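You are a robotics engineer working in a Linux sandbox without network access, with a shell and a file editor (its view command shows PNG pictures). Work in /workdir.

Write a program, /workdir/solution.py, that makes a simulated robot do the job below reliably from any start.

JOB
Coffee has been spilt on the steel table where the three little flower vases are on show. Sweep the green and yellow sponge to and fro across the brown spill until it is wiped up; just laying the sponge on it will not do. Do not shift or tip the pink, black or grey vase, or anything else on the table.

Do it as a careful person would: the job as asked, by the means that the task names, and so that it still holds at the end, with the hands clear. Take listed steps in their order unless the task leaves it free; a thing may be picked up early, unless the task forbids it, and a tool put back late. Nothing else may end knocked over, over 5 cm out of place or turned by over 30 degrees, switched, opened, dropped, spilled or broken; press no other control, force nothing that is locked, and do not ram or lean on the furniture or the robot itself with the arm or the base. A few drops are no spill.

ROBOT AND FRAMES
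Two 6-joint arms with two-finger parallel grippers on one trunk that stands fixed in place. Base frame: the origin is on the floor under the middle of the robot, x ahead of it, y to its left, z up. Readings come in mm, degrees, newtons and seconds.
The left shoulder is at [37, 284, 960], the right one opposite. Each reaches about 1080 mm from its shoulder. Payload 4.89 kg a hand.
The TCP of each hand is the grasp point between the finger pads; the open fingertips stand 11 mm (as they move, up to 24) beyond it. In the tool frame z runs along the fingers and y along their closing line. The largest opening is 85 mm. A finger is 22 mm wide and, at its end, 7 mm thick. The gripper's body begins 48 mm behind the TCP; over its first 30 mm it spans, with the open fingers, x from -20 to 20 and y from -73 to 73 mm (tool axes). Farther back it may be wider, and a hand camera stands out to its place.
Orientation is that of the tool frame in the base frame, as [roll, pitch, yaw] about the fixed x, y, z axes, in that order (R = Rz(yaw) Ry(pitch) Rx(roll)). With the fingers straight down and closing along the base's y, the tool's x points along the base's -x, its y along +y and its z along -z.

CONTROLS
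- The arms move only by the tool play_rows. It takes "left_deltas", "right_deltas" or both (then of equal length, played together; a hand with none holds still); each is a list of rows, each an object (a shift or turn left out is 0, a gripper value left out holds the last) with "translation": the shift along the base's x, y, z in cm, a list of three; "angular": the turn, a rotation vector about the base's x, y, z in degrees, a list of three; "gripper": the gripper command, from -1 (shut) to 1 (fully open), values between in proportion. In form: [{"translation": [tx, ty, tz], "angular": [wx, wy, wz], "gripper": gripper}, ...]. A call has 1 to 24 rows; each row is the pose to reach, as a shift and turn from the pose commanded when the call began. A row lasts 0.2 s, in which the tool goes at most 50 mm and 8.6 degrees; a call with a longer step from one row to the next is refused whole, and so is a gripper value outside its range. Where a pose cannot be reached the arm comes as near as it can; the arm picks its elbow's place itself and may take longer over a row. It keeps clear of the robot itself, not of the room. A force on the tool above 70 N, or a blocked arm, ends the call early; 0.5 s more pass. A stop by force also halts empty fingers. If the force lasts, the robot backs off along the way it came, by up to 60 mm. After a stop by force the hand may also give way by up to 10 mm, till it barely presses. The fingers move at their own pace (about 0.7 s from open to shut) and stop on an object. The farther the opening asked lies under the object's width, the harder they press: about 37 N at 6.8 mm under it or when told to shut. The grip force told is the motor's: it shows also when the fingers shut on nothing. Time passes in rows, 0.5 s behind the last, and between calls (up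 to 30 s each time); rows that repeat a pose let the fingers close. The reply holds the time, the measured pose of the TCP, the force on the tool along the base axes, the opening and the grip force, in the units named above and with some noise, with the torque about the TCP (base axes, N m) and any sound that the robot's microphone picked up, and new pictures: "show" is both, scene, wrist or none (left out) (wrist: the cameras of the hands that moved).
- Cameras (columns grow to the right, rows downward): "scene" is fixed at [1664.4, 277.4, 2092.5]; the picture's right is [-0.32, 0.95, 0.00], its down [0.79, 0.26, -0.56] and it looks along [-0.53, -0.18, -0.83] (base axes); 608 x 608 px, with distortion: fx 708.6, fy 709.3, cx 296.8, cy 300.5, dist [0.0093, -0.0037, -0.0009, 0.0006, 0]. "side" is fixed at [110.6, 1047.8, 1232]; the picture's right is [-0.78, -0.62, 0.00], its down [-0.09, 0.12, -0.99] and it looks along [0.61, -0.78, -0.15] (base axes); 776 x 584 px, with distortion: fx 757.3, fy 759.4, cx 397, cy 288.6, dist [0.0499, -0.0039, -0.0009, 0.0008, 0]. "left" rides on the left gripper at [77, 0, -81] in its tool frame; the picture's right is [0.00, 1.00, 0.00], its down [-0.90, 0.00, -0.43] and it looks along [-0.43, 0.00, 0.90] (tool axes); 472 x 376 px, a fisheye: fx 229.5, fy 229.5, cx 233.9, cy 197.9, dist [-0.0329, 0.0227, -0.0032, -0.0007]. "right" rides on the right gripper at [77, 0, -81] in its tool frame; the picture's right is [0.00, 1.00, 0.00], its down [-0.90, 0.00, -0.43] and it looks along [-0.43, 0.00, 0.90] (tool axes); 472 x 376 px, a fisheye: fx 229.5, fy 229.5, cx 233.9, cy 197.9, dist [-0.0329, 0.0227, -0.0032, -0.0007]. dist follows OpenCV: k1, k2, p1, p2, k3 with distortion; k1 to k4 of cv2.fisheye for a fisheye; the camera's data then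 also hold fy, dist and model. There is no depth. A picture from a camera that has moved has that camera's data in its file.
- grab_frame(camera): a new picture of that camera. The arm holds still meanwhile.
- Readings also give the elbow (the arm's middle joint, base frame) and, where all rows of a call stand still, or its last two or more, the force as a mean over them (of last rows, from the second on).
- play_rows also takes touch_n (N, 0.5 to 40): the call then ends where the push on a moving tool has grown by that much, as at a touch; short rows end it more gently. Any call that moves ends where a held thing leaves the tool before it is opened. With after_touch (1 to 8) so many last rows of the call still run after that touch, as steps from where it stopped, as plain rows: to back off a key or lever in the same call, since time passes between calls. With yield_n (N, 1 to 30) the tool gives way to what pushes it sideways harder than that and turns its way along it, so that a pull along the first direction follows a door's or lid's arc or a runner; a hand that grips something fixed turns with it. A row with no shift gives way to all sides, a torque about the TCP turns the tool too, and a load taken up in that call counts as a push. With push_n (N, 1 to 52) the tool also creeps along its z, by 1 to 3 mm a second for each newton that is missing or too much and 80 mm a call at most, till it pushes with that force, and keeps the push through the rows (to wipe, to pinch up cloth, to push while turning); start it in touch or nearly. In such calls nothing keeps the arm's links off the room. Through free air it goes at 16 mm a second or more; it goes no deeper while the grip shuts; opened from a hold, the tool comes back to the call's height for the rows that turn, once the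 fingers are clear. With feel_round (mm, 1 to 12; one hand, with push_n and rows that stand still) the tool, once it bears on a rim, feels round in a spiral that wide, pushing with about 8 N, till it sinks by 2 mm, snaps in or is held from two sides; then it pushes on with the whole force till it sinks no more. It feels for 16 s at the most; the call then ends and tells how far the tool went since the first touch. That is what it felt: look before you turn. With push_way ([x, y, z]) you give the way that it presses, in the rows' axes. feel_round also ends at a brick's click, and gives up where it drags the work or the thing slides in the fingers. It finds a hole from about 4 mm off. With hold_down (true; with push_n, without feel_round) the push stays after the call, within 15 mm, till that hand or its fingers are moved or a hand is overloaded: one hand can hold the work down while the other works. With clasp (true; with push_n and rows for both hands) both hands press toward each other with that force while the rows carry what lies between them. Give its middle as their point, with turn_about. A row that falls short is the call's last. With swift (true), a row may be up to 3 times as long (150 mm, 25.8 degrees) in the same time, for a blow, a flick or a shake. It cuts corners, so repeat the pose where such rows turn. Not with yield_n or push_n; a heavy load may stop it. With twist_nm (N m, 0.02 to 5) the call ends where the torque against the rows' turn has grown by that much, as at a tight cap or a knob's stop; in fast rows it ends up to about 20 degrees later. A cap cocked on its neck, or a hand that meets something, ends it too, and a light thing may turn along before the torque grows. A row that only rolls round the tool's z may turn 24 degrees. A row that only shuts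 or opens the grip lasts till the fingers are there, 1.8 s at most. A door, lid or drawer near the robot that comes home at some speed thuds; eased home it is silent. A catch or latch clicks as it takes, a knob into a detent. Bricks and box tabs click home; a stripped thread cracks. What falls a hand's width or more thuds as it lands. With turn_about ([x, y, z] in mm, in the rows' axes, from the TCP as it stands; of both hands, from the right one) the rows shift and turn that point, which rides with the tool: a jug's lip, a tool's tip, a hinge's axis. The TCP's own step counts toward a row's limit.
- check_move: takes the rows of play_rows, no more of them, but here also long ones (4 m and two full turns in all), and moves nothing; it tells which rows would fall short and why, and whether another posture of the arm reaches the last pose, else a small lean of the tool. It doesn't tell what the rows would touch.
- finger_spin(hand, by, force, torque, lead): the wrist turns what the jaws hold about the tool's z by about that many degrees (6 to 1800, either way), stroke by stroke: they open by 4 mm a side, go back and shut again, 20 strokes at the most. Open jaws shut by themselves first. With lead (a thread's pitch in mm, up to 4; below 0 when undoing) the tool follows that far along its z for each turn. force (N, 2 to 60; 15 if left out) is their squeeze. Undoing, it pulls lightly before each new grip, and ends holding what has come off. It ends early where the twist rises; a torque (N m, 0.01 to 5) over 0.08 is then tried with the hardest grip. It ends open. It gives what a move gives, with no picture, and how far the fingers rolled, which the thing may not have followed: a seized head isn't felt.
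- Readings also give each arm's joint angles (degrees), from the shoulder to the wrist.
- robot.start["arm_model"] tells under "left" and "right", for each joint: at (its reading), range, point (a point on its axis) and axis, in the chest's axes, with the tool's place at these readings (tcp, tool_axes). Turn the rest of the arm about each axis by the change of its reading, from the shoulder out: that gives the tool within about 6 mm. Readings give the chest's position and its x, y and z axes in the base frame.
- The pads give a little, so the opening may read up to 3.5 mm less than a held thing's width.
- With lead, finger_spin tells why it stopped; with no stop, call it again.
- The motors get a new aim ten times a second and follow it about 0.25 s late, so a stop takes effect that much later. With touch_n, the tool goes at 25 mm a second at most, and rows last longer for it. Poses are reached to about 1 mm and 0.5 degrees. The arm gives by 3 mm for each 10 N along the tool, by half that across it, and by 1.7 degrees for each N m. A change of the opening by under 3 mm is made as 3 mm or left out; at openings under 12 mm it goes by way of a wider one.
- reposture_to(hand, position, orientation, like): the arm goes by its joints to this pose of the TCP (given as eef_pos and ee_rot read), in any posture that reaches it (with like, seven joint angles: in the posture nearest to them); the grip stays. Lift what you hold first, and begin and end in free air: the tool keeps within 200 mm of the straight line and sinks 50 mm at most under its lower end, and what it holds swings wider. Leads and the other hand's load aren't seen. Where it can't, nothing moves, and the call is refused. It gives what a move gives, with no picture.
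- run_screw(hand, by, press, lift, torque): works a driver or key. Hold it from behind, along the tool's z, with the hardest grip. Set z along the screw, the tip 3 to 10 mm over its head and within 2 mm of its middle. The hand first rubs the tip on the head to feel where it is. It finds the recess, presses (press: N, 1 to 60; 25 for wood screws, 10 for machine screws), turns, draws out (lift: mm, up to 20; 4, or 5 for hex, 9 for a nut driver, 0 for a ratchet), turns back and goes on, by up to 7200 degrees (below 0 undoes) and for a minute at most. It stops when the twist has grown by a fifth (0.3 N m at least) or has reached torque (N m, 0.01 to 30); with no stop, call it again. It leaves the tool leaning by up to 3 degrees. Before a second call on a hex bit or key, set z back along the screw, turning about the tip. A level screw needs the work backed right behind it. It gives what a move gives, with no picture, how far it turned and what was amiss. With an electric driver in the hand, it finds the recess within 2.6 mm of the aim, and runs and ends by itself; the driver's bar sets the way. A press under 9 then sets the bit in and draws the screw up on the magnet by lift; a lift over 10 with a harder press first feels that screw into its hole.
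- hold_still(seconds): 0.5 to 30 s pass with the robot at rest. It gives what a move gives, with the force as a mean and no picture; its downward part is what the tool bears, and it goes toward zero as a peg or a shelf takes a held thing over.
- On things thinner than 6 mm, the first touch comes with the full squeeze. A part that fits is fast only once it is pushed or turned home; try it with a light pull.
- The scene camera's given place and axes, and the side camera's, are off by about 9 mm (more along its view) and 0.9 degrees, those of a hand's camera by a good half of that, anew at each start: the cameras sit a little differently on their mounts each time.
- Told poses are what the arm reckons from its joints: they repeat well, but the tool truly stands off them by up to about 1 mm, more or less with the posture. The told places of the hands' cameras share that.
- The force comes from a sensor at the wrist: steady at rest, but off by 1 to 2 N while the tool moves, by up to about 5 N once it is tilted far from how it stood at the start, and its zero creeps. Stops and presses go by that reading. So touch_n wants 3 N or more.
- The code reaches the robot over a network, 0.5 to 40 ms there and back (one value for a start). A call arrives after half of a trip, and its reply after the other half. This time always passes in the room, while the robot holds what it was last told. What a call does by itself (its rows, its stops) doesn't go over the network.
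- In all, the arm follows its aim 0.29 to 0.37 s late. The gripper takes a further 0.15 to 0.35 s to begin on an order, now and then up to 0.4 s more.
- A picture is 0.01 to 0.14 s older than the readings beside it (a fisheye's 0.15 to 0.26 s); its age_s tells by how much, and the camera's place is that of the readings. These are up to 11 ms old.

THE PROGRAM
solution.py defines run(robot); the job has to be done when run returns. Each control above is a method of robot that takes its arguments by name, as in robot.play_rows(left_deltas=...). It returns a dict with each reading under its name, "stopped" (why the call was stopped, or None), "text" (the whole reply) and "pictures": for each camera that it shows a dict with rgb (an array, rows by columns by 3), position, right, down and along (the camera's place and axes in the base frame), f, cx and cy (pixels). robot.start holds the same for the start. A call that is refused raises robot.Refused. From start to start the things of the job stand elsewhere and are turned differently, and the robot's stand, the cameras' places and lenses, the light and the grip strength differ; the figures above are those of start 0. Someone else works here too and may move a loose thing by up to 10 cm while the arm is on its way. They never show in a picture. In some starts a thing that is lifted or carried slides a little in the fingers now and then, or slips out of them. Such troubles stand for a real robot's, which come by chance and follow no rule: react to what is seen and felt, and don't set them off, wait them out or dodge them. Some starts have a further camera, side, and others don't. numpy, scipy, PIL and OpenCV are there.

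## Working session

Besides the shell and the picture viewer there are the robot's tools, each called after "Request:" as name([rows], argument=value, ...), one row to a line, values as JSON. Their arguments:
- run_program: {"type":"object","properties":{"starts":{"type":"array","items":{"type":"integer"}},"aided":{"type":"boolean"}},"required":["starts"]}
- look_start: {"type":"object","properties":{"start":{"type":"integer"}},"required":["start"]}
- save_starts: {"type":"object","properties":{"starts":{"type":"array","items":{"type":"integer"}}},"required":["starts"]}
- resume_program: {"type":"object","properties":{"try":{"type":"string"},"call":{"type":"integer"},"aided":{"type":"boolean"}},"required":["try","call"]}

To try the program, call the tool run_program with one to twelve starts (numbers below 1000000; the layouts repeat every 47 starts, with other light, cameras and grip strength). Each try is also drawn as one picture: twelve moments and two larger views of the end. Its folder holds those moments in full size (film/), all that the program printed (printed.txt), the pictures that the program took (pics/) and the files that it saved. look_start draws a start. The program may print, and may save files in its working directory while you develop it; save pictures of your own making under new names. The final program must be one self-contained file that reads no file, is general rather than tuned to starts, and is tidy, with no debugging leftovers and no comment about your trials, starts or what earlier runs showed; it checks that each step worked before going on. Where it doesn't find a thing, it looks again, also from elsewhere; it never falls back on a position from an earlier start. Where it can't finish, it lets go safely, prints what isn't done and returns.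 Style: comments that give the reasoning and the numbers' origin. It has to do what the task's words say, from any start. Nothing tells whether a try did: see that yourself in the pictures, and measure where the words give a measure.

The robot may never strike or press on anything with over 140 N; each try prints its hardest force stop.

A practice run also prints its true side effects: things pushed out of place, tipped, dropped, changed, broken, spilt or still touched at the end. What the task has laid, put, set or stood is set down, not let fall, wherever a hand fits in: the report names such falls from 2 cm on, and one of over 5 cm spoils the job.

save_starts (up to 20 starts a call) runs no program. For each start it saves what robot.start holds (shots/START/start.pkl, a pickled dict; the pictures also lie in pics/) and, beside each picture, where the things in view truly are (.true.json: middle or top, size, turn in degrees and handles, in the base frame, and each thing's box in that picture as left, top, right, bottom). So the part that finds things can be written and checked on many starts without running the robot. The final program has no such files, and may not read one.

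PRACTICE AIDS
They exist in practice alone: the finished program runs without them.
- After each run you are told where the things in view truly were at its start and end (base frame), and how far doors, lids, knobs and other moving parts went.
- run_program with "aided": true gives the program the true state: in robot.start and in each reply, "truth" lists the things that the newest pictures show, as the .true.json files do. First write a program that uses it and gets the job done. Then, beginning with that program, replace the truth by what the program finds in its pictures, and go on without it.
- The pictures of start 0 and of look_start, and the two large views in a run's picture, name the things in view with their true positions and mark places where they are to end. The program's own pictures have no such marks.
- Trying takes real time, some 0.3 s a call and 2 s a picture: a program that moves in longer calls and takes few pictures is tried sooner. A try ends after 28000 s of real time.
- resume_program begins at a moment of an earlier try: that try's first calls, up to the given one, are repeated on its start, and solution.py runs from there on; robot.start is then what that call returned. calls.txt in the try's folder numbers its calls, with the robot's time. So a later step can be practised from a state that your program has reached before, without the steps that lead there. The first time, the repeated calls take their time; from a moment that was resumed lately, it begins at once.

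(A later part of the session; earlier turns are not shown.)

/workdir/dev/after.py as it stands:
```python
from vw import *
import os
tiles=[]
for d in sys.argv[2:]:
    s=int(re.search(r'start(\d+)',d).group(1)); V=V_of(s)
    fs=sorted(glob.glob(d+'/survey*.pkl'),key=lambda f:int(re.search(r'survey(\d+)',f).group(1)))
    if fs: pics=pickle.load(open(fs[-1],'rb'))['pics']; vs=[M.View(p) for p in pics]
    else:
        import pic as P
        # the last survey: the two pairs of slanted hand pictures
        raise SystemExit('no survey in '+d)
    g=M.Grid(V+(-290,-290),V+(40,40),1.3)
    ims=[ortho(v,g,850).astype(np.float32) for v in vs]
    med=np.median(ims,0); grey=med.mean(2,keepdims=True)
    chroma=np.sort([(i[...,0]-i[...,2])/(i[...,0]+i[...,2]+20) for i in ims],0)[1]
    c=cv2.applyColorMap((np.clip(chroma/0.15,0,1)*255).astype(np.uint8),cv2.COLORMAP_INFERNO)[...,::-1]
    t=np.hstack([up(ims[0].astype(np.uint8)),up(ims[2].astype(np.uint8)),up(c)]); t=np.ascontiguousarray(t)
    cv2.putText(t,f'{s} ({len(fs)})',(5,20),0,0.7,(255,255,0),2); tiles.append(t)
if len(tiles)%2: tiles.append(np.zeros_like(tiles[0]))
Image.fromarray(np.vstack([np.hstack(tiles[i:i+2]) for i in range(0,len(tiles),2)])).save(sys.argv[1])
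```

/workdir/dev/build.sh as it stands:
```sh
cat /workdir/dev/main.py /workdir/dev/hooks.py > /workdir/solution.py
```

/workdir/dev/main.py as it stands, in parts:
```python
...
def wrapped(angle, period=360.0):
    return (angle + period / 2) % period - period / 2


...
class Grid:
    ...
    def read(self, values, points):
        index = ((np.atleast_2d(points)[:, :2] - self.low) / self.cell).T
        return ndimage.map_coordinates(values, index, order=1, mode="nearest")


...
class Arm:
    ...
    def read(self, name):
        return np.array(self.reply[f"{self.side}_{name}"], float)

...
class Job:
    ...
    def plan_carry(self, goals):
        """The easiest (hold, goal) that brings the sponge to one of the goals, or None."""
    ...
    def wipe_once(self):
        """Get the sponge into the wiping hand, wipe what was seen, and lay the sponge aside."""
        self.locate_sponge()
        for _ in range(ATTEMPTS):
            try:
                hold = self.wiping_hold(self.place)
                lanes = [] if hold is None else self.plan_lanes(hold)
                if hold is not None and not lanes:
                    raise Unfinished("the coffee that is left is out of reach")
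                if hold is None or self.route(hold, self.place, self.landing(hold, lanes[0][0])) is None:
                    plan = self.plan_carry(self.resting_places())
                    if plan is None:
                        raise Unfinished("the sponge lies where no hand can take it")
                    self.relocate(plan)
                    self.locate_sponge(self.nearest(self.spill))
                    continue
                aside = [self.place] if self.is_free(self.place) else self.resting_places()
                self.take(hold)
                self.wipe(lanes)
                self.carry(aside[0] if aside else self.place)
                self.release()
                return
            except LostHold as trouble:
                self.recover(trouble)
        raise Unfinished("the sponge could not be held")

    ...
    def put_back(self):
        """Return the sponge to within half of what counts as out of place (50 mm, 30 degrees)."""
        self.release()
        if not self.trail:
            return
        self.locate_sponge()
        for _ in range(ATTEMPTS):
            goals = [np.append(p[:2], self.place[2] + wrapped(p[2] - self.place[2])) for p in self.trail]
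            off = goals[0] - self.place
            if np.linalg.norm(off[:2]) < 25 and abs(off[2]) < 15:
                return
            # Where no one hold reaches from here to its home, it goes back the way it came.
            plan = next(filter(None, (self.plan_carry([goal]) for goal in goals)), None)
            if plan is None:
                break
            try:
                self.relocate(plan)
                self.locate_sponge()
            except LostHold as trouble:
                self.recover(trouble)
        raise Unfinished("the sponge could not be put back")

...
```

View /tmp/a.png

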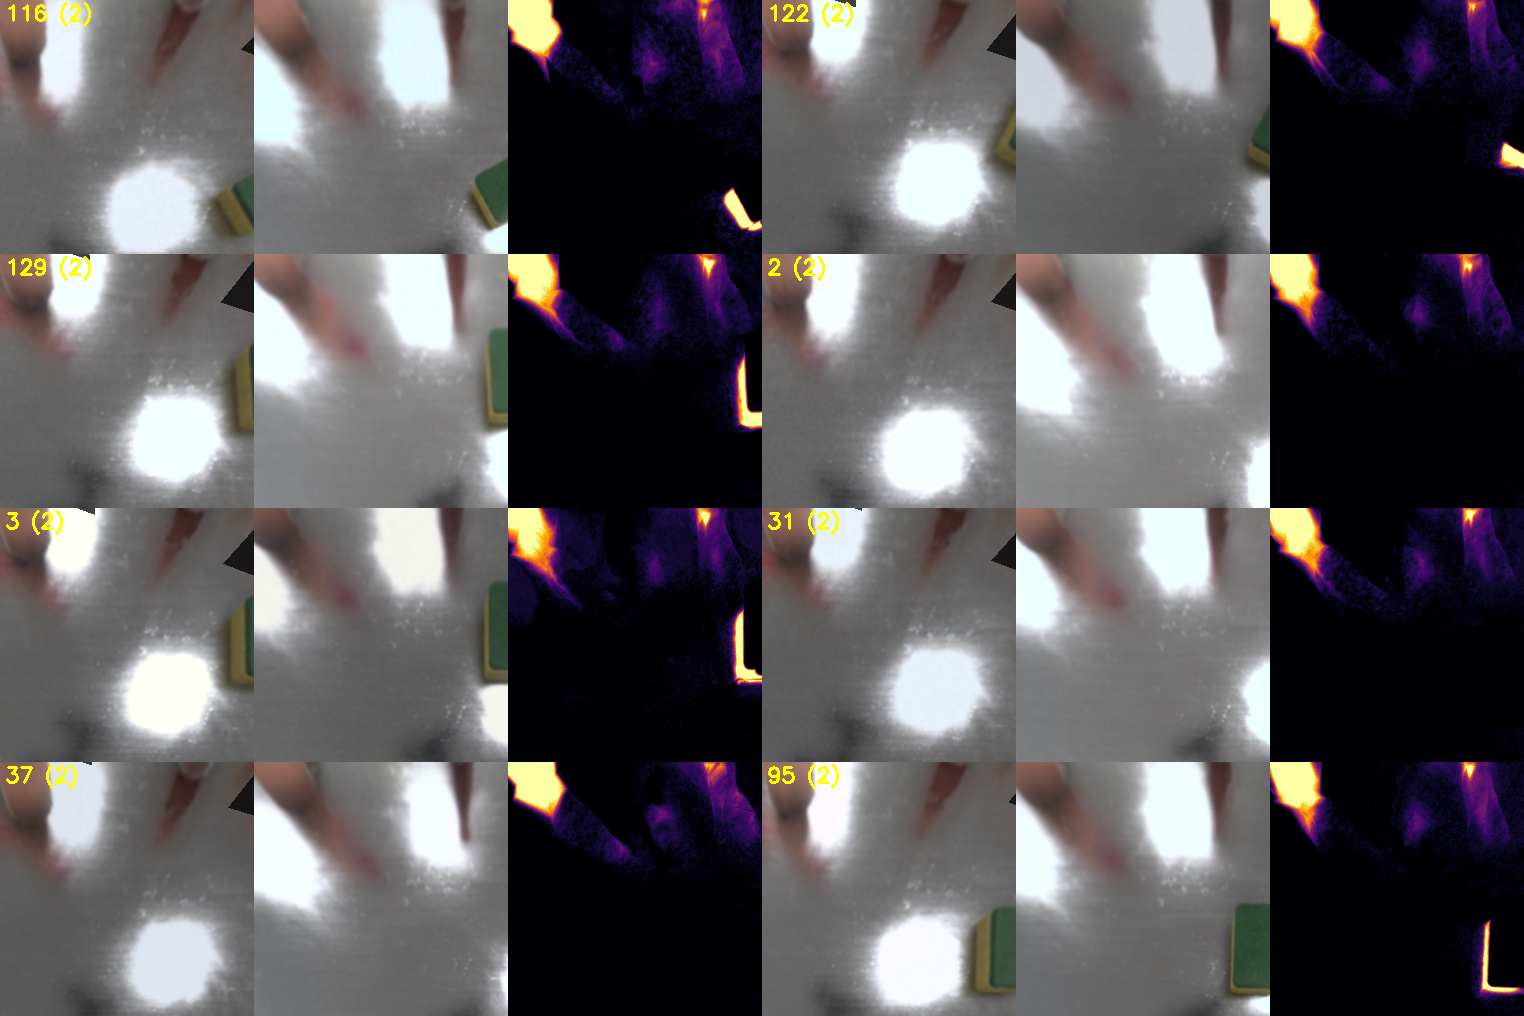

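```bash
cd /workdir; cut -c1-200 runs/010_start116/log.txt | grep -v "wipe<\|mark" | tail -75
```

```text
  .   59.4 l line_up<take               n 8 [904.4, -119.1, 945.4] [-180, 46, 118] e[0.2, 0.7, 0.3] F[-1.2, -0.9, 0.6] g85.1/0.1 el39 
  sponge_in True [851. -19. 946.] [ 917.  -131.6  118.1] table 847.5
  .   60.8 l take<_take                 n 3 [908.2, -114.9, 907.4] [-180, 45, 118] e[0.2, -0.2, 0.3] F[-1.1, -1.4, 0.8] g85.1/0.0 el40 
  .   63.2 l take<_take                 n 9 [907.7, -114.9, 875.1] [-180, 45, 118] e[-0.3, -0.2, -0.0] F[-1.3, -0.1, 0.5] g85.1/0.0 el40 
  .   65.1 l take<_take                 n 3 [907.9, -114.2, 876.6] [180, 45, 118] e[-0.1, 0.5, 1.5] F[-1.3, -0.3, 3.0] g46.4/5.7 el41 
  .   66.4 l take<_take                 n 3 [907.9, -114.2, 876.6] [180, 45, 118] e[-0.1, 0.5, 1.5] F[-1.3, -0.4, 2.9] g46.4/5.8 el41 
  .   67.8 l carry<wipe                 n 3 [907.6, -114.9, 897.7] [180, 45, 118] e[-0.3, -0.7, -2.4] F[-1.3, -0.5, 0.3] g46.4/5.0 el40 
  .   70.5 l carry<wipe                 n10 [856.9, 8.5, 901.4] [180, 45, 157] e[0.3, 0.6, 1.3] F[-0.7, -1.6, 0.1] g46.1/4.8 el76 
  .   71.6 l carry<wipe                 n 2 [857.0, 7.9, 886.8] [-180, 45, 158] e[0.4, -0.0, -0.3] F[-0.8, -1.7, 0.4] g46.1/4.7 el76 
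  .   74.5 l bear_down<wipe             n 5 [856.3, 7.7, 876.1] [-180, 45, 158] e[-0.3, -0.2, 1.0] F[-1.3, -1.6, 4.0] g46.4/6.3 el76 
  .   76.0 l bear_down<wipe             n 4 [856.4, 7.8, 875.1] [-180, 45, 158] e[-0.2, -0.1, 1.6] F[-1.4, -1.3, 4.6] g46.4/5.3 el76 
  .  145.6 l carry<wipe_once            n 3 [884.0, -3.8, 898.4] [-180, 45, 158] e[-0.3, -1.2, -1.7] F[-1.8, -1.4, -0.7] g46.1/4.5 el69 
  .  148.3 l carry<wipe_once            n10 [903.7, -119.9, 900.0] [180, 45, 118] e[-0.5, -0.1, -0.1] F[-1.0, 0.4, 0.3] g46.1/4.8 el40 
  .  149.8 l carry<wipe_once            n 4 [904.8, -119.2, 876.6] [-180, 45, 118] e[0.6, 0.6, 1.5] F[-1.9, 0.0, 2.6] g46.4/5.1 el41 
  .  151.7 l release<wipe_once          n 3 [904.7, -119.3, 875.7] [-180, 45, 118] e[0.5, 0.5, 0.6] F[-1.4, -0.3, 0.4] g85.1/0.0 el41 
  .  153.0 l release<wipe_once          n 3 [904.8, -119.5, 915.4] [-180, 45, 118] e[0.1, -0.2, -0.3] F[-1.4, -0.7, 0.3] g85.1/0.2 el40 
  .  155.9 l look_at<<genexpr>          n11 [905.0, 67.7, 1068.2] [-180, 20, 157] e[-0.5, 0.0, 0.7] F[-0.1, -1.1, 0.8] g85.1/0.0 el31 
  .  157.6 l look_at<<genexpr>          n 5 [915.6, 154.7, 1067.3] [180, 29, 122] e[0.2, -0.1, -0.2] F[-1.0, -0.6, 0.7] g85.1/0.1 el43 
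  .  160.8 l park<look_at               n12 [520.4, 419.5, 1096.8] [-180, 0, -180] e[0.3, -0.5, -0.7] F[1.2, 0.2, 0.2] g85.1/0.0 el103 
  .  165.2 r look_at<<genexpr>          n14 [893.8, -18.2, 1068.0] [-180, 23, -154] e[0.3, -0.4, 0.5] F[0.5, 0.4, 0.2] g84.8/0.0 el32 
  .  167.9 r look_at<<genexpr>          n 5 [922.0, -96.1, 1066.9] [180, 29, -119] e[-0.3, 1.3, -0.6] F[0.1, 0.4, -0.2] g84.8/0.1 el33 
coffee seen: 0 mm2
the coffee is wiped up
  .  171.2 r look_at<find               n 7 [876.2, -151.6, 1068.0] [-180, 8, -162] e[0.3, -0.1, 0.5] F[0.3, -0.1, 0.1] g84.8/0.1 el29 
  sponge_in False [ 794. -179. 1138.] [ 918.2 -151.8  118.1] table 847.5
right hand moves the sponge from [ 918. -152.  118.] to [ 918. -134.  118.]
  take right Grip(pitch=45, back=0, lean=0) 180.0 [ 918.2 -151.8  118.1]
  .  175.3 r line_up<take               n15 [917.9, -151.3, 944.7] [180, 45, 118] e[-0.3, 0.5, -0.4] F[1.0, -0.3, 0.2] g84.8/0.1 el32 
  sponge_in True [865. -53. 948.] [ 925.9 -152.8  119.1] table 847.5
  .  176.7 r take<_take                 n 3 [924.5, -151.2, 907.1] [180, 45, 118] e[-0.3, -0.4, -0.0] F[1.7, -0.4, 0.1] g84.8/0.1 el32 
  .  179.2 r take<_take                 n 9 [925.3, -151.1, 875.4] [180, 45, 118] e[0.5, -0.3, 0.3] F[1.7, -0.1, -0.2] g84.8/0.0 el33 
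  .  181.1 r take<_take                 n 3 [925.1, -150.6, 877.1] [180, 45, 118] e[0.3, 0.2, 2.0] F[1.2, 0.2, 2.5] g46.8/6.8 el33 
  .  182.4 r take<_take                 n 3 [925.1, -150.6, 877.1] [180, 45, 118] e[0.3, 0.2, 2.0] F[1.0, 0.4, 2.7] g46.8/6.9 el33 
  .  183.8 r carry<relocate             n 3 [925.1, -151.2, 898.2] [-180, 45, 118] e[0.0, -0.6, -1.9] F[1.4, -0.3, -1.0] g46.4/6.1 el31 
  .  184.8 r carry<relocate             n 2 [917.9, -134.2, 899.7] [-180, 45, 118] e[-0.4, -0.1, -0.4] F[1.8, -0.9, -0.6] g46.4/5.8 el30 
  .  186.3 r carry<relocate             n 4 [918.6, -133.9, 877.7] [180, 45, 118] e[0.3, 0.2, 2.6] F[1.6, -0.7, 3.5] g46.8/6.5 el31 
  .  188.2 r release<relocate           n 3 [918.6, -134.0, 875.7] [180, 45, 118] e[0.3, 0.1, 0.6] F[1.2, -0.7, 0.2] g85.1/0.1 el31 
  .  189.5 r release<relocate           n 3 [918.8, -133.9, 915.0] [180, 45, 118] e[0.2, 0.1, -0.7] F[1.3, -0.4, -1.0] g85.1/0.1 el28 
  .  193.4 r look_at<find               n16 [879.4, -146.7, 1067.8] [-180, 8, -161] e[0.0, 0.3, 0.3] F[-0.2, -0.4, 0.3] g85.1/0.0 el27 
  sponge_in False [ 797. -175. 1138.] [ 914.2 -134.5  119.2] table 847.5
left hand moves the sponge from [ 914. -134.  119.] to [ 918. -134.  118.]
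  take left Grip(pitch=45, back=0, lean=0) 180.0 [ 914.2 -134.5  119.2]
  .  196.6 r park<line_up               n11 [519.5, -419.7, 1097.9] [180, 0, 180] e[-0.6, 0.3, 0.4] F[0.2, 0.1, -0.1] g85.1/0.0 el103 
  .  201.2 l line_up<take               n20 [913.9, -134.2, 945.4] [180, 45, 119] e[-0.3, 0.3, 0.3] F[-0.8, -1.2, 1.0] g85.1/0.1 el32 
  sponge_in True [857. -37. 948.] [ 910.8 -124.   119.6] table 847.5
  .  202.7 l take<_take                 n 3 [913.0, -129.0, 906.8] [-180, 45, 119] e[-0.4, -0.3, -0.3] F[-1.1, -0.6, 0.4] g85.1/0.0 el36 
  .  205.0 l take<_take                 n 8 [914.4, -128.6, 875.8] [180, 45, 119] e[1.0, 0.1, 0.7] F[-0.9, -0.4, 1.3] g85.1/0.0 el36 
  .  206.9 l take<_take                 n 3 [914.2, -128.0, 877.6] [180, 45, 119] e[0.8, 0.7, 2.5] F[-2.5, -0.3, 3.9] g46.4/7.7 el36 
  .  208.2 l take<_take                 n 3 [914.2, -128.0, 877.5] [180, 45, 119] e[0.8, 0.7, 2.4] F[-2.4, -0.2, 3.6] g46.4/7.9 el36 
  .  210.2 l carry<relocate             n 3 [913.9, -128.3, 898.0] [-180, 45, 120] e[-0.3, -0.3, -2.1] F[-1.3, -0.1, 0.5] g46.4/5.8 el35 
  .  211.3 l carry<relocate             n 2 [917.6, -134.1, 899.8] [180, 45, 118] e[-0.7, -0.0, -0.3] F[-0.6, 0.1, 0.8] g46.4/6.3 el32 
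  .  212.8 l carry<relocate             n 4 [918.6, -133.9, 877.8] [-180, 45, 118] e[0.3, 0.2, 2.7] F[-1.1, -0.5, 5.1] g46.8/7.1 el32 
  .  214.7 l release<relocate           n 3 [918.6, -133.6, 875.7] [-180, 45, 118] e[0.3, 0.5, 0.6] F[-1.2, -0.7, 0.9] g84.8/0.0 el32 
  .  216.0 l release<relocate           n 3 [918.8, -134.0, 915.3] [-180, 45, 118] e[0.2, -0.4, -0.4] F[-0.5, -0.4, 0.7] g84.8/0.0 el30 
  .  220.9 l park<look_at               n21 [519.5, 419.6, 1097.0] [-180, 0, -180] e[-0.6, -0.4, -0.5] F[0.3, 0.6, 0.2] g84.8/0.0 el103 
  .  223.9 r look_at<find               n11 [880.0, -147.2, 1066.7] [-180, 8, -162] e[0.6, -0.2, -0.8] F[0.1, 0.1, 0.0] g85.1/0.1 el27 
  sponge_in False [ 797. -175. 1137.] [ 919.4 -141.3  117.5] table 847.5
right hand moves the sponge from [ 919. -141.  117.] to [ 963. -128.   67.]
  take right Grip(pitch=0, back=22, lean=-12) 0.0 [ 919.4 -141.3  117.5]
  .  228.5 r line_up<take               n17 [929.2, -161.0, 949.3] [-168, 0, -62] e[-0.3, -0.2, 0.1] F[0.0, 0.1, 0.5] g85.1/0.0 el35 
  sponge_in True [ 951. -237. 1029.] [ 924.  -144.5  116.8] table 847.5
  .  229.9 r take<_take                 n 3 [933.5, -161.7, 913.0] [-168, 0, -62] e[0.5, 0.1, 0.4] F[-0.1, 0.0, 0.5] g85.1/0.0 el39 
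  .  232.4 r take<_take                 n 9 [932.6, -161.5, 879.0] [-168, 0, -62] e[-0.4, 0.3, -0.2] F[0.2, 0.2, 0.6] g85.1/0.0 el42 
  .  234.5 r take<_take                 n 3 [932.7, -161.9, 880.6] [-168, 0, -62] e[-0.3, -0.1, 1.4] F[-0.4, -0.5, 3.0] g46.1/5.5 el42 
  .  235.8 r take<_take                 n 3 [932.7, -161.9, 880.6] [-168, 0, -62] e[-0.3, -0.1, 1.4] F[-0.2, -0.1, 3.2] g46.1/6.0 el42 
  .  237.2 r carry<relocate             n 3 [932.8, -162.0, 902.5] [-168, 0, -62] e[0.1, -0.1, -1.7] F[0.0, 0.2, -1.0] g45.5/5.6 el39 
  .  240.3 r carry<relocate             n12 [954.4, -148.2, 904.7] [-168, 0, -114] e[-0.3, -0.1, 0.5] F[-0.2, -0.2, -0.3] g45.5/4.8 el19 
  .  241.8 r carry<relocate             n 4 [955.6, -148.1, 881.2] [-168, 0, -114] e[0.9, -0.0, 2.0] F[-0.4, -0.3, 4.1] g46.1/6.0 el22 
  .  243.7 r release<relocate           n 3 [954.8, -148.0, 879.2] [-168, 0, -114] e[0.1, 0.1, -0.0] F[0.4, 0.0, 0.6] g85.1/0.0 el22 
  .  245.1 r release<relocate           n 3 [955.1, -147.9, 918.7] [-168, 0, -114] e[0.3, 0.1, -0.5] F[0.5, 0.4, -0.2] g85.1/0.2 el16 
  .  248.0 r look_at<find               n11 [899.7, -148.4, 1068.1] [180, 14, -162] e[-0.6, 0.2, 0.6] F[0.0, -0.3, 0.5] g85.1/0.0 el33 
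  sponge_in False [ 810. -178. 1129.] [ 966.4 -127.4   66.2] table 847.5
the sponge lies in its place
  .  251.2 r park<withdraw              n12 [520.5, -420.3, 1096.7] [180, 0, -180] e[0.4, -0.3, -0.8] F[-0.4, 0.1, 0.7] g85.1/0.2 el103 
the hands are clear
```

```bash
cd /workdir; python - <<'EOF'
s=open('dev/main.py').read()
i=s.index("            goals = [np.append(p[:2], self.place[2] + wrapped(p[2]"); j=s.index("            if plan is None:\n                break")
s=s[:i]+'''            way = self.trail[0] - self.place
            way[2] = wrapped(way[2])
            if np.linalg.norm(way[:2]) < 25 and abs(way[2]) < 15:
                return
            # Where no one hold does for the whole way, it goes as far as one will do.
            plans = (self.plan_carry([self.place + part * way]) for part in (1, 0.9, 0.75, 0.5, 0.25))
            plan = next(filter(None, plans), None)
'''+s[j:]
open('dev/main.py','w').write(s)
EOF
sh dev/build.sh
```

```text
(no output)
```

Request:
run_program(starts=[0,4,5,6,7,8,10,11,12,13,14,16])

```text
start 0: the program ran to its end; ended at 188 s after 105 calls; force stops 0; side effects: none; picture: runs/011_start0/film.png
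truly, at the start (base frame, mm): sponge middle [750.0, -270.0, 866.0]; bud vase middle [1033.0, 200.0, 917.0], turned 0.0 degrees; bud vase middle [1277.0, 120.0, 892.0], turned 0.0 degrees; bud vase middle [1296.0, 330.0, 925.0], turned 0.0 degrees; saucepan lid middle [900.0, 517.0, 965.0], turned 90.0 degrees
truly, at the end (base frame, mm): sponge middle [749.0, -265.0, 866.0]; bud vase middle [1033.0, 200.0, 917.0], turned 0.0 degrees; bud vase middle [1277.0, 120.0, 892.0], turned 0.0 degrees; bud vase middle [1296.0, 330.0, 925.0], turned 0.0 degrees; saucepan lid middle [900.0, 517.0, 965.0], turned 90.0 degrees
coffee seen: 13226 mm2
right hand moves the sponge from [ 744. -266.   27.] to [ 744. -250.  -14.]
coffee seen: 0 mm2
the coffee is wiped up
right hand moves the sponge from [ 741. -253.  -12.] to [ 744. -266.   27.]
the sponge lies in its place
the hands are clear

start 4: the program ran to its end; ended at 194 s after 105 calls; force stops 0; side effects: none; picture: runs/011_start4/film.png
truly, at the start (base frame, mm): sponge middle [838.0, -366.0, 866.0]; bud vase middle [1033.0, 150.0, 917.0], turned 0.0 degrees; bud vase middle [1277.0, 70.0, 892.0], turned 0.0 degrees; bud vase middle [1296.0, 280.0, 925.0], turned 0.0 degrees
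truly, at the end (base frame, mm): sponge middle [836.0, -367.0, 866.0]; bud vase middle [1033.0, 150.0, 917.0], turned 0.0 degrees; bud vase middle [1277.0, 70.0, 892.0], turned 0.0 degrees; bud vase middle [1296.0, 280.0, 925.0], turned 0.0 degrees; saucepan lid middle [900.0, 467.0, 965.0], turned 90.0 degrees; saucepan middle [900.0, 550.0, 899.0], turned 90.0 degrees
coffee seen: 13928 mm2
right hand moves the sponge from [ 833. -369.  100.] to [ 830. -304.  137.]
coffee seen: 0 mm2
the coffee is wiped up
right hand moves the sponge from [ 825. -318.  137.] to [ 835. -365.  100.]
the sponge lies in its place
the hands are clear

start 5: the program ran to its end; ended at 150 s after 79 calls; force stops 0; side effects: none; picture: runs/011_start5/film.png
truly, at the start (base frame, mm): sponge middle [728.0, -372.0, 866.0]; bud vase middle [1083.0, 150.0, 917.0], turned 0.0 degrees; bud vase middle [1327.0, 70.0, 892.0], turned 0.0 degrees; bud vase middle [1346.0, 280.0, 925.0], turned 0.0 degrees
truly, at the end (base frame, mm): sponge middle [734.0, -374.0, 866.0]; bud vase middle [1083.0, 150.0, 917.0], turned 0.0 degrees; bud vase middle [1327.0, 70.0, 892.0], turned 0.0 degrees; bud vase middle [1346.0, 280.0, 925.0], turned 0.0 degrees
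coffee seen: 13680 mm2
coffee seen: 0 mm2
the coffee is wiped up
the sponge lies in its place
the hands are clear

start 6: the program ran to its end; ended at 151 s after 78 calls; force stops 0; side effects: none; picture: runs/011_start6/film.png
truly, at the start (base frame, mm): sponge middle [853.0, -271.0, 866.0]; bud vase middle [1033.0, 250.0, 917.0], turned 0.0 degrees; bud vase middle [1277.0, 170.0, 892.0], turned 0.0 degrees; bud vase middle [1296.0, 380.0, 925.0], turned 0.0 degrees
truly, at the end (base frame, mm): sponge middle [854.0, -272.0, 866.0]; bud vase middle [1033.0, 250.0, 917.0], turned 0.0 degrees; bud vase middle [1277.0, 170.0, 892.0], turned 0.0 degrees; bud vase middle [1296.0, 380.0, 925.0], turned 0.0 degrees; saucepan lid middle [900.0, 567.0, 965.0], turned 90.0 degrees
coffee seen: 12748 mm2
coffee seen: 0 mm2
the coffee is wiped up
the sponge lies in its place
the hands are clear

start 7: the program ran to its end; ended at 144 s after 77 calls; force stops 0; side effects: none; picture: runs/011_start7/film.png
truly, at the start (base frame, mm): sponge middle [709.0, -336.0, 866.0]; bud vase middle [1033.0, 150.0, 917.0], turned 0.0 degrees; bud vase middle [1277.0, 70.0, 892.0], turned 0.0 degrees; bud vase middle [1296.0, 280.0, 925.0], turned 0.0 degrees
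truly, at the end (base frame, mm): sponge middle [716.0, -335.0, 866.0]; bud vase middle [1033.0, 150.0, 917.0], turned 0.0 degrees; bud vase middle [1277.0, 70.0, 892.0], turned 0.0 degrees; bud vase middle [1296.0, 280.0, 925.0], turned 0.0 degrees; saucepan lid middle [900.0, 467.0, 965.0], turned 90.0 degrees; saucepan middle [900.0, 550.0, 899.0], turned 90.0 degrees
coffee seen: 13273 mm2
coffee seen: 0 mm2
the coffee is wiped up
the sponge lies in its place
the hands are clear

start 8: the program ran to its end; ended at 192 s after 103 calls; force stops 0; side effects: none; picture: runs/011_start8/film.png
truly, at the start (base frame, mm): sponge middle [799.0, 119.0, 866.0]; bud vase middle [1083.0, 250.0, 917.0], turned 0.0 degrees; bud vase middle [1327.0, 170.0, 892.0], turned 0.0 degrees; bud vase middle [1346.0, 380.0, 925.0], turned 0.0 degrees; saucepan lid middle [950.0, 567.0, 965.0], turned 90.0 degrees; saucepan middle [950.0, 650.0, 899.0], turned 90.0 degrees
truly, at the end (base frame, mm): sponge middle [798.0, 113.0, 866.0]; bud vase middle [1083.0, 250.0, 917.0], turned 0.0 degrees; bud vase middle [1327.0, 170.0, 892.0], turned 0.0 degrees; bud vase middle [1346.0, 380.0, 925.0], turned 0.0 degrees
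coffee seen: 16319 mm2
coffee seen: 0 mm2
the coffee is wiped up
left hand moves the sponge from [796.   3. -28.] to [796. 115. -13.]
the sponge lies in its place
the hands are clear

start 10: the program ran to its end; ended at 144 s after 77 calls; force stops 0; side effects: none; picture: runs/011_start10/film.png
truly, at the start (base frame, mm): sponge middle [851.0, -176.0, 866.0]; bud vase middle [1033.0, 150.0, 917.0], turned 0.0 degrees; bud vase middle [1277.0, 70.0, 892.0], turned 0.0 degrees; bud vase middle [1296.0, 280.0, 925.0], turned 0.0 degrees; saucepan lid middle [900.0, 467.0, 965.0], turned 90.0 degrees; saucepan middle [900.0, 550.0, 899.0], turned 90.0 degrees
truly, at the end (base frame, mm): sponge middle [853.0, -176.0, 866.0]; bud vase middle [1033.0, 150.0, 917.0], turned 0.0 degrees; bud vase middle [1277.0, 70.0, 892.0], turned 0.0 degrees; bud vase middle [1296.0, 280.0, 925.0], turned 0.0 degrees; saucepan lid middle [900.0, 467.0, 965.0], turned 90.0 degrees; saucepan middle [900.0, 550.0, 899.0], turned 90.0 degrees
coffee seen: 13624 mm2
coffee seen: 0 mm2
the coffee is wiped up
the sponge lies in its place
the hands are clear

start 11: the program ran to its end; ended at 198 s after 104 calls; force stops 0; side effects: none; picture: runs/011_start11/film.png
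truly, at the start (base frame, mm): sponge middle [802.0, 97.0, 866.0]; bud vase middle [1083.0, 200.0, 917.0], turned 0.0 degrees; bud vase middle [1327.0, 120.0, 892.0], turned 0.0 degrees; bud vase middle [1346.0, 330.0, 925.0], turned 0.0 degrees; saucepan lid middle [950.0, 517.0, 965.0], turned 90.0 degrees
truly, at the end (base frame, mm): sponge middle [805.0, 98.0, 866.0]; bud vase middle [1083.0, 200.0, 917.0], turned 0.0 degrees; bud vase middle [1327.0, 120.0, 892.0], turned 0.0 degrees; bud vase middle [1346.0, 330.0, 925.0], turned 0.0 degrees
coffee seen: 15669 mm2
coffee seen: 0 mm2
the coffee is wiped up
left hand moves the sponge from [795. 168. 131.] to [802. 109. 109.]
the sponge lies in its place
the hands are clear

start 12: the program ran to its end; ended at 155 s after 79 calls; force stops 0; side effects: none; picture: runs/011_start12/film.png
truly, at the start (base frame, mm): sponge middle [859.0, -96.0, 866.0]; bud vase middle [1083.0, 250.0, 917.0], turned 0.0 degrees; bud vase middle [1327.0, 170.0, 892.0], turned 0.0 degrees; bud vase middle [1346.0, 380.0, 925.0], turned 0.0 degrees
truly, at the end (base frame, mm): sponge middle [855.0, -100.0, 866.0]; bud vase middle [1083.0, 250.0, 917.0], turned 0.0 degrees; bud vase middle [1327.0, 170.0, 892.0], turned 0.0 degrees; bud vase middle [1346.0, 380.0, 925.0], turned 0.0 degrees
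coffee seen: 13828 mm2
coffee seen: 0 mm2
the coffee is wiped up
the sponge lies in its place
the hands are clear

start 13: the program ran to its end; ended at 196 s after 108 calls; force stops 0; side effects: none; picture: runs/011_start13/film.png
truly, at the start (base frame, mm): sponge middle [926.0, -322.0, 866.0]; bud vase middle [1083.0, 150.0, 917.0], turned 0.0 degrees; bud vase middle [1327.0, 70.0, 892.0], turned 0.0 degrees; bud vase middle [1346.0, 280.0, 925.0], turned 0.0 degrees
truly, at the end (base frame, mm): sponge middle [926.0, -323.0, 866.0]; bud vase middle [1083.0, 150.0, 917.0], turned 0.0 degrees; bud vase middle [1327.0, 70.0, 892.0], turned 0.0 degrees; bud vase middle [1346.0, 280.0, 925.0], turned 0.0 degrees
coffee seen: 14364 mm2
right hand moves the sponge from [ 927. -320.  159.] to [ 884. -241.  141.]
coffee seen: 0 mm2
the coffee is wiped up
right hand moves the sponge from [ 888. -246.  142.] to [ 926. -322.  159.]
the sponge lies in its place
the hands are clear

start 14: the program ran to its end; ended at 204 s after 109 calls; force stops 0; side effects: none; picture: runs/011_start14/film.png
truly, at the start (base frame, mm): sponge middle [938.0, -99.0, 866.0]; bud vase middle [1133.0, 200.0, 917.0], turned 0.0 degrees; bud vase middle [1377.0, 120.0, 892.0], turned 0.0 degrees; bud vase middle [1396.0, 330.0, 925.0], turned 0.0 degrees
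truly, at the end (base frame, mm): sponge middle [937.0, -93.0, 866.0]; bud vase middle [1133.0, 200.0, 917.0], turned 0.0 degrees; bud vase middle [1377.0, 120.0, 892.0], turned 0.0 degrees; bud vase middle [1396.0, 330.0, 925.0], turned 0.0 degrees
coffee seen: 14103 mm2
right hand moves the sponge from [938. -93.  61.] to [ 929. -103.   -1.]
coffee seen: 0 mm2
the coffee is wiped up
right hand moves the sponge from [ 934. -101.    1.] to [935. -97.  61.]
the sponge lies in its place
the hands are clear

start 16: the program ran to its end; ended at 205 s after 110 calls; force stops 0; side effects: none; picture: runs/011_start16/film.png
truly, at the start (base frame, mm): sponge middle [804.0, -297.0, 866.0]; bud vase middle [1133.0, 250.0, 917.0], turned 0.0 degrees; bud vase middle [1377.0, 170.0, 892.0], turned 0.0 degrees; bud vase middle [1396.0, 380.0, 925.0], turned 0.0 degrees
truly, at the end (base frame, mm): sponge middle [800.0, -298.0, 866.0]; bud vase middle [1133.0, 250.0, 917.0], turned 0.0 degrees; bud vase middle [1377.0, 170.0, 892.0], turned 0.0 degrees; bud vase middle [1396.0, 380.0, 925.0], turned 0.0 degrees
coffee seen: 13736 mm2
right hand moves the sponge from [ 799. -298.   77.] to [ 799. -199.  110.]
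coffee seen: 0 mm2
the coffee is wiped up
right hand moves the sponge from [ 784. -203.  110.] to [ 800. -301.   77.]
the sponge lies in its place
the hands are clear
```

```bash
cd /workdir/dev; python after.py /tmp/a.png ../runs/011_*
```

```text
(no output)
```

View /tmp/a.png

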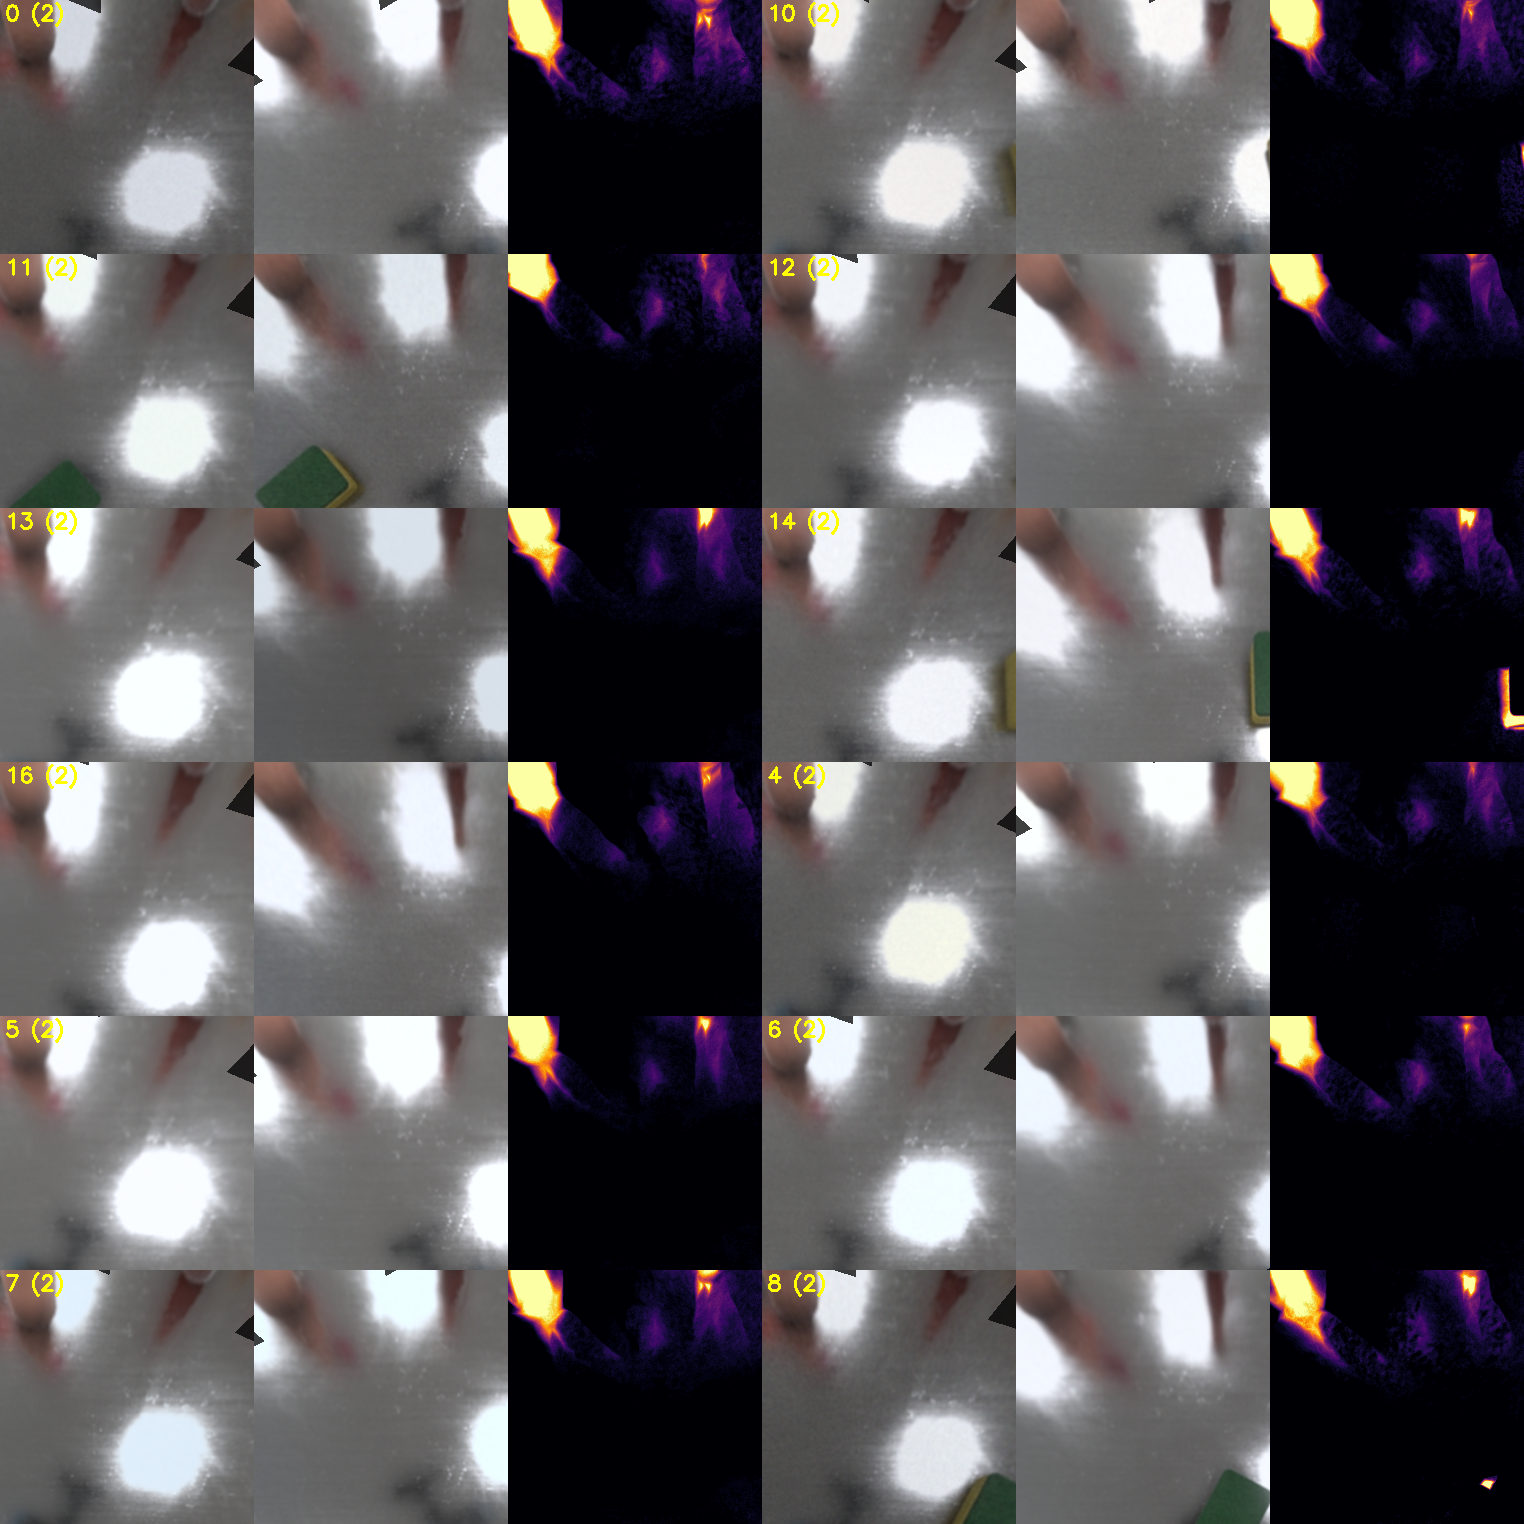

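Request:
run_program(starts=[17,18,19,20,21,22,23,24,25,26,27,29])

```text
start 17: the program ran to its end; ended at 143 s after 79 calls; force stops 0; side effects: none; picture: runs/012_start17/film.png
truly, at the start (base frame, mm): sponge middle [829.0, -12.0, 866.0]; bud vase middle [1133.0, 250.0, 917.0], turned 0.0 degrees; bud vase middle [1377.0, 170.0, 892.0], turned 0.0 degrees; bud vase middle [1396.0, 380.0, 925.0], turned 0.0 degrees
truly, at the end (base frame, mm): sponge middle [833.0, -15.0, 866.0]; bud vase middle [1133.0, 250.0, 917.0], turned 0.0 degrees; bud vase middle [1377.0, 170.0, 892.0], turned 0.0 degrees; bud vase middle [1396.0, 380.0, 925.0], turned 0.0 degrees
coffee seen: 12877 mm2
coffee seen: 0 mm2
the coffee is wiped up
the sponge lies in its place
the hands are clear

start 18: the program ran to its end; ended at 147 s after 78 calls; force stops 0; side effects: none; picture: runs/012_start18/film.png
truly, at the start (base frame, mm): sponge middle [715.0, -96.0, 866.0]; bud vase middle [1033.0, 200.0, 917.0], turned 0.0 degrees; bud vase middle [1277.0, 120.0, 892.0], turned 0.0 degrees; bud vase middle [1296.0, 330.0, 925.0], turned 0.0 degrees
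truly, at the end (base frame, mm): sponge middle [712.0, -100.0, 866.0]; bud vase middle [1033.0, 200.0, 917.0], turned 0.0 degrees; bud vase middle [1277.0, 120.0, 892.0], turned 0.0 degrees; bud vase middle [1296.0, 330.0, 925.0], turned 0.0 degrees; saucepan lid middle [900.0, 517.0, 965.0], turned 90.0 degrees
coffee seen: 13986 mm2
coffee seen: 0 mm2
the coffee is wiped up
the sponge lies in its place
the hands are clear

start 19: the program ran to its end; ended at 198 s after 108 calls; force stops 0; side effects: none; picture: runs/012_start19/film.png
truly, at the start (base frame, mm): sponge middle [899.0, -401.0, 866.0]; bud vase middle [1083.0, 150.0, 917.0], turned 0.0 degrees; bud vase middle [1327.0, 70.0, 892.0], turned 0.0 degrees; bud vase middle [1346.0, 280.0, 925.0], turned 0.0 degrees
truly, at the end (base frame, mm): sponge middle [900.0, -400.0, 866.0]; bud vase middle [1083.0, 150.0, 917.0], turned 0.0 degrees; bud vase middle [1327.0, 70.0, 892.0], turned 0.0 degrees; bud vase middle [1346.0, 280.0, 925.0], turned 0.0 degrees
coffee seen: 14198 mm2
right hand moves the sponge from [ 898. -397.  156.] to [ 880. -239.  141.]
coffee seen: 0 mm2
the coffee is wiped up
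right hand moves the sponge from [ 879. -243.  142.] to [ 897. -399.  156.]
the sponge lies in its place
the hands are clear

start 20: the program ran to its end; ended at 152 s after 79 calls; force stops 0; side effects: none; picture: runs/012_start20/film.png
truly, at the start (base frame, mm): sponge middle [744.0, -328.0, 866.0]; bud vase middle [1033.0, 150.0, 917.0], turned 0.0 degrees; bud vase middle [1277.0, 70.0, 892.0], turned 0.0 degrees; bud vase middle [1296.0, 280.0, 925.0], turned 0.0 degrees
truly, at the end (base frame, mm): sponge middle [756.0, -329.0, 866.0]; bud vase middle [1033.0, 150.0, 917.0], turned 0.0 degrees; bud vase middle [1277.0, 70.0, 892.0], turned 0.0 degrees; bud vase middle [1296.0, 280.0, 925.0], turned 0.0 degrees; saucepan lid middle [900.0, 467.0, 965.0], turned 90.0 degrees; saucepan middle [900.0, 550.0, 899.0], turned 90.0 degrees
coffee seen: 13892 mm2
coffee seen: 0 mm2
the coffee is wiped up
the sponge lies in its place
the hands are clear

start 21: the program ran to its end; ended at 201 s after 110 calls; force stops 0; side effects: none; picture: runs/012_start21/film.png
truly, at the start (base frame, mm): sponge middle [962.0, -214.0, 866.0]; bud vase middle [1083.0, 200.0, 917.0], turned 0.0 degrees; bud vase middle [1327.0, 120.0, 892.0], turned 0.0 degrees; bud vase middle [1346.0, 330.0, 925.0], turned 0.0 degrees
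truly, at the end (base frame, mm): sponge middle [963.0, -217.0, 866.0]; bud vase middle [1083.0, 200.0, 917.0], turned 0.0 degrees; bud vase middle [1327.0, 120.0, 892.0], turned 0.0 degrees; bud vase middle [1346.0, 330.0, 925.0], turned 0.0 degrees
coffee seen: 14033 mm2
right hand moves the sponge from [ 958. -218.    4.] to [ 910. -167.   -5.]
coffee seen: 0 mm2
the coffee is wiped up
right hand moves the sponge from [ 917. -179.   -5.] to [ 955. -218.    4.]
the sponge lies in its place
the hands are clear

start 22: the program ran to its end; ended at 206 s after 108 calls; force stops 0; side effects: none; picture: runs/012_start22/film.png
truly, at the start (base frame, mm): sponge middle [965.0, -124.0, 866.0]; bud vase middle [1133.0, 150.0, 917.0], turned 0.0 degrees; bud vase middle [1377.0, 70.0, 892.0], turned 0.0 degrees; bud vase middle [1396.0, 280.0, 925.0], turned 0.0 degrees
truly, at the end (base frame, mm): sponge middle [965.0, -124.0, 866.0]; bud vase middle [1133.0, 150.0, 917.0], turned 0.0 degrees; bud vase middle [1377.0, 70.0, 892.0], turned 0.0 degrees; bud vase middle [1396.0, 280.0, 925.0], turned 0.0 degrees
coffee seen: 13507 mm2
right hand moves the sponge from [ 961. -126.   66.] to [931. 175.  14.]
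coffee seen: 0 mm2
the coffee is wiped up
right hand moves the sponge from [943. 172.  15.] to [ 963. -130.   66.]
the sponge lies in its place
the hands are clear

start 23: the program ran to its end; ended at 202 s after 113 calls; force stops 0; side effects: none; picture: runs/012_start23/film.png
truly, at the start (base frame, mm): sponge middle [841.0, -277.0, 866.0]; bud vase middle [1083.0, 200.0, 917.0], turned 0.0 degrees; bud vase middle [1327.0, 120.0, 892.0], turned 0.0 degrees; bud vase middle [1346.0, 330.0, 925.0], turned 0.0 degrees
truly, at the end (base frame, mm): sponge middle [843.0, -280.0, 866.0]; bud vase middle [1083.0, 200.0, 917.0], turned 0.0 degrees; bud vase middle [1327.0, 120.0, 892.0], turned 0.0 degrees; bud vase middle [1346.0, 330.0, 925.0], turned 0.0 degrees
coffee seen: 13820 mm2
right hand moves the sponge from [ 843. -278.   37.] to [ 843. -248.  -10.]
coffee seen: 0 mm2
the coffee is wiped up
right hand moves the sponge from [ 850. -252.  -10.] to [ 843. -279.   37.]
the sponge lies in its place
the hands are clear

start 24: the program ran to its end; ended at 184 s after 100 calls; force stops 0; side effects: none; picture: runs/012_start24/film.png
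truly, at the start (base frame, mm): sponge middle [773.0, 156.0, 866.0]; bud vase middle [1033.0, 250.0, 917.0], turned 0.0 degrees; bud vase middle [1277.0, 170.0, 892.0], turned 0.0 degrees; bud vase middle [1296.0, 380.0, 925.0], turned 0.0 degrees; saucepan lid middle [900.0, 567.0, 965.0], turned 90.0 degrees
truly, at the end (base frame, mm): sponge middle [774.0, 157.0, 866.0]; bud vase middle [1033.0, 250.0, 917.0], turned 0.0 degrees; bud vase middle [1277.0, 170.0, 892.0], turned 0.0 degrees; bud vase middle [1296.0, 380.0, 925.0], turned 0.0 degrees; saucepan lid middle [900.0, 567.0, 965.0], turned 90.0 degrees
coffee seen: 14708 mm2
coffee seen: 0 mm2
the coffee is wiped up
left hand moves the sponge from [774. 246. 136.] to [774. 158. 146.]
the sponge lies in its place
the hands are clear

start 25: the program ran to its end; ended at 200 s after 107 calls; force stops 0; side effects: none; picture: runs/012_start25/film.png
truly, at the start (base frame, mm): sponge middle [792.0, -161.0, 866.0]; bud vase middle [1083.0, 250.0, 917.0], turned 0.0 degrees; bud vase middle [1327.0, 170.0, 892.0], turned 0.0 degrees; bud vase middle [1346.0, 380.0, 925.0], turned 0.0 degrees; saucepan lid middle [950.0, 567.0, 965.0], turned 90.0 degrees
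truly, at the end (base frame, mm): sponge middle [790.0, -161.0, 866.0]; bud vase middle [1083.0, 250.0, 917.0], turned 0.0 degrees; bud vase middle [1327.0, 170.0, 892.0], turned 0.0 degrees; bud vase middle [1346.0, 380.0, 925.0], turned 0.0 degrees
coffee seen: 13352 mm2
right hand moves the sponge from [ 787. -159.   63.] to [ 787. -171.  111.]
coffee seen: 0 mm2
the coffee is wiped up
right hand moves the sponge from [ 774. -172.  110.] to [ 789. -163.   63.]
the sponge lies in its place
the hands are clear

start 26: the program ran to its end; ended at 158 s after 83 calls; force stops 0; side effects: none; picture: runs/012_start26/film.png
truly, at the start (base frame, mm): sponge middle [858.0, -46.0, 866.0]; bud vase middle [1133.0, 250.0, 917.0], turned 0.0 degrees; bud vase middle [1377.0, 170.0, 892.0], turned 0.0 degrees; bud vase middle [1396.0, 380.0, 925.0], turned 0.0 degrees
truly, at the end (base frame, mm): sponge middle [864.0, -44.0, 866.0]; bud vase middle [1133.0, 250.0, 917.0], turned 0.0 degrees; bud vase middle [1377.0, 170.0, 892.0], turned 0.0 degrees; bud vase middle [1396.0, 380.0, 925.0], turned 0.0 degrees
coffee seen: 14564 mm2
coffee seen: 0 mm2
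the coffee is wiped up
the sponge lies in its place
the hands are clear

start 27: the program ran to its end; ended at 221 s after 119 calls; force stops 0; side effects: none; picture: runs/012_start27/film.png
truly, at the start (base frame, mm): sponge middle [759.0, 109.0, 866.0]; bud vase middle [1033.0, 200.0, 917.0], turned 0.0 degrees; bud vase middle [1277.0, 120.0, 892.0], turned 0.0 degrees; bud vase middle [1296.0, 330.0, 925.0], turned 0.0 degrees
truly, at the end (base frame, mm): sponge middle [759.0, 111.0, 866.0]; bud vase middle [1033.0, 200.0, 917.0], turned 0.0 degrees; bud vase middle [1277.0, 120.0, 892.0], turned 0.0 degrees; bud vase middle [1296.0, 330.0, 925.0], turned 0.0 degrees; saucepan lid middle [900.0, 517.0, 965.0], turned 90.0 degrees
coffee seen: 16830 mm2
left hand moves the sponge from [756. 112.  52.] to [756. 201.  12.]
coffee seen: 0 mm2
the coffee is wiped up
left hand moves the sponge from [758. 208.  12.] to [756. 108.  52.]
the sponge lies in its place
the hands are clear

start 29: the program ran to its end; ended at 223 s after 119 calls; force stops 0; side effects: none; picture: runs/012_start29/film.png
truly, at the start (base frame, mm): sponge middle [834.0, -16.0, 866.0]; bud vase middle [1083.0, 200.0, 917.0], turned 0.0 degrees; bud vase middle [1327.0, 120.0, 892.0], turned 0.0 degrees; bud vase middle [1346.0, 330.0, 925.0], turned 0.0 degrees
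truly, at the end (base frame, mm): sponge middle [833.0, -14.0, 866.0]; bud vase middle [1083.0, 200.0, 917.0], turned 0.0 degrees; bud vase middle [1327.0, 120.0, 892.0], turned 0.0 degrees; bud vase middle [1346.0, 330.0, 925.0], turned 0.0 degrees
coffee seen: 15768 mm2
right hand moves the sponge from [833. -14.  54.] to [833. -73.  -2.]
coffee seen: 0 mm2
the coffee is wiped up
right hand moves the sponge from [832. -75.  -4.] to [833. -14.  54.]
the sponge lies in its place
the hands are clear
```

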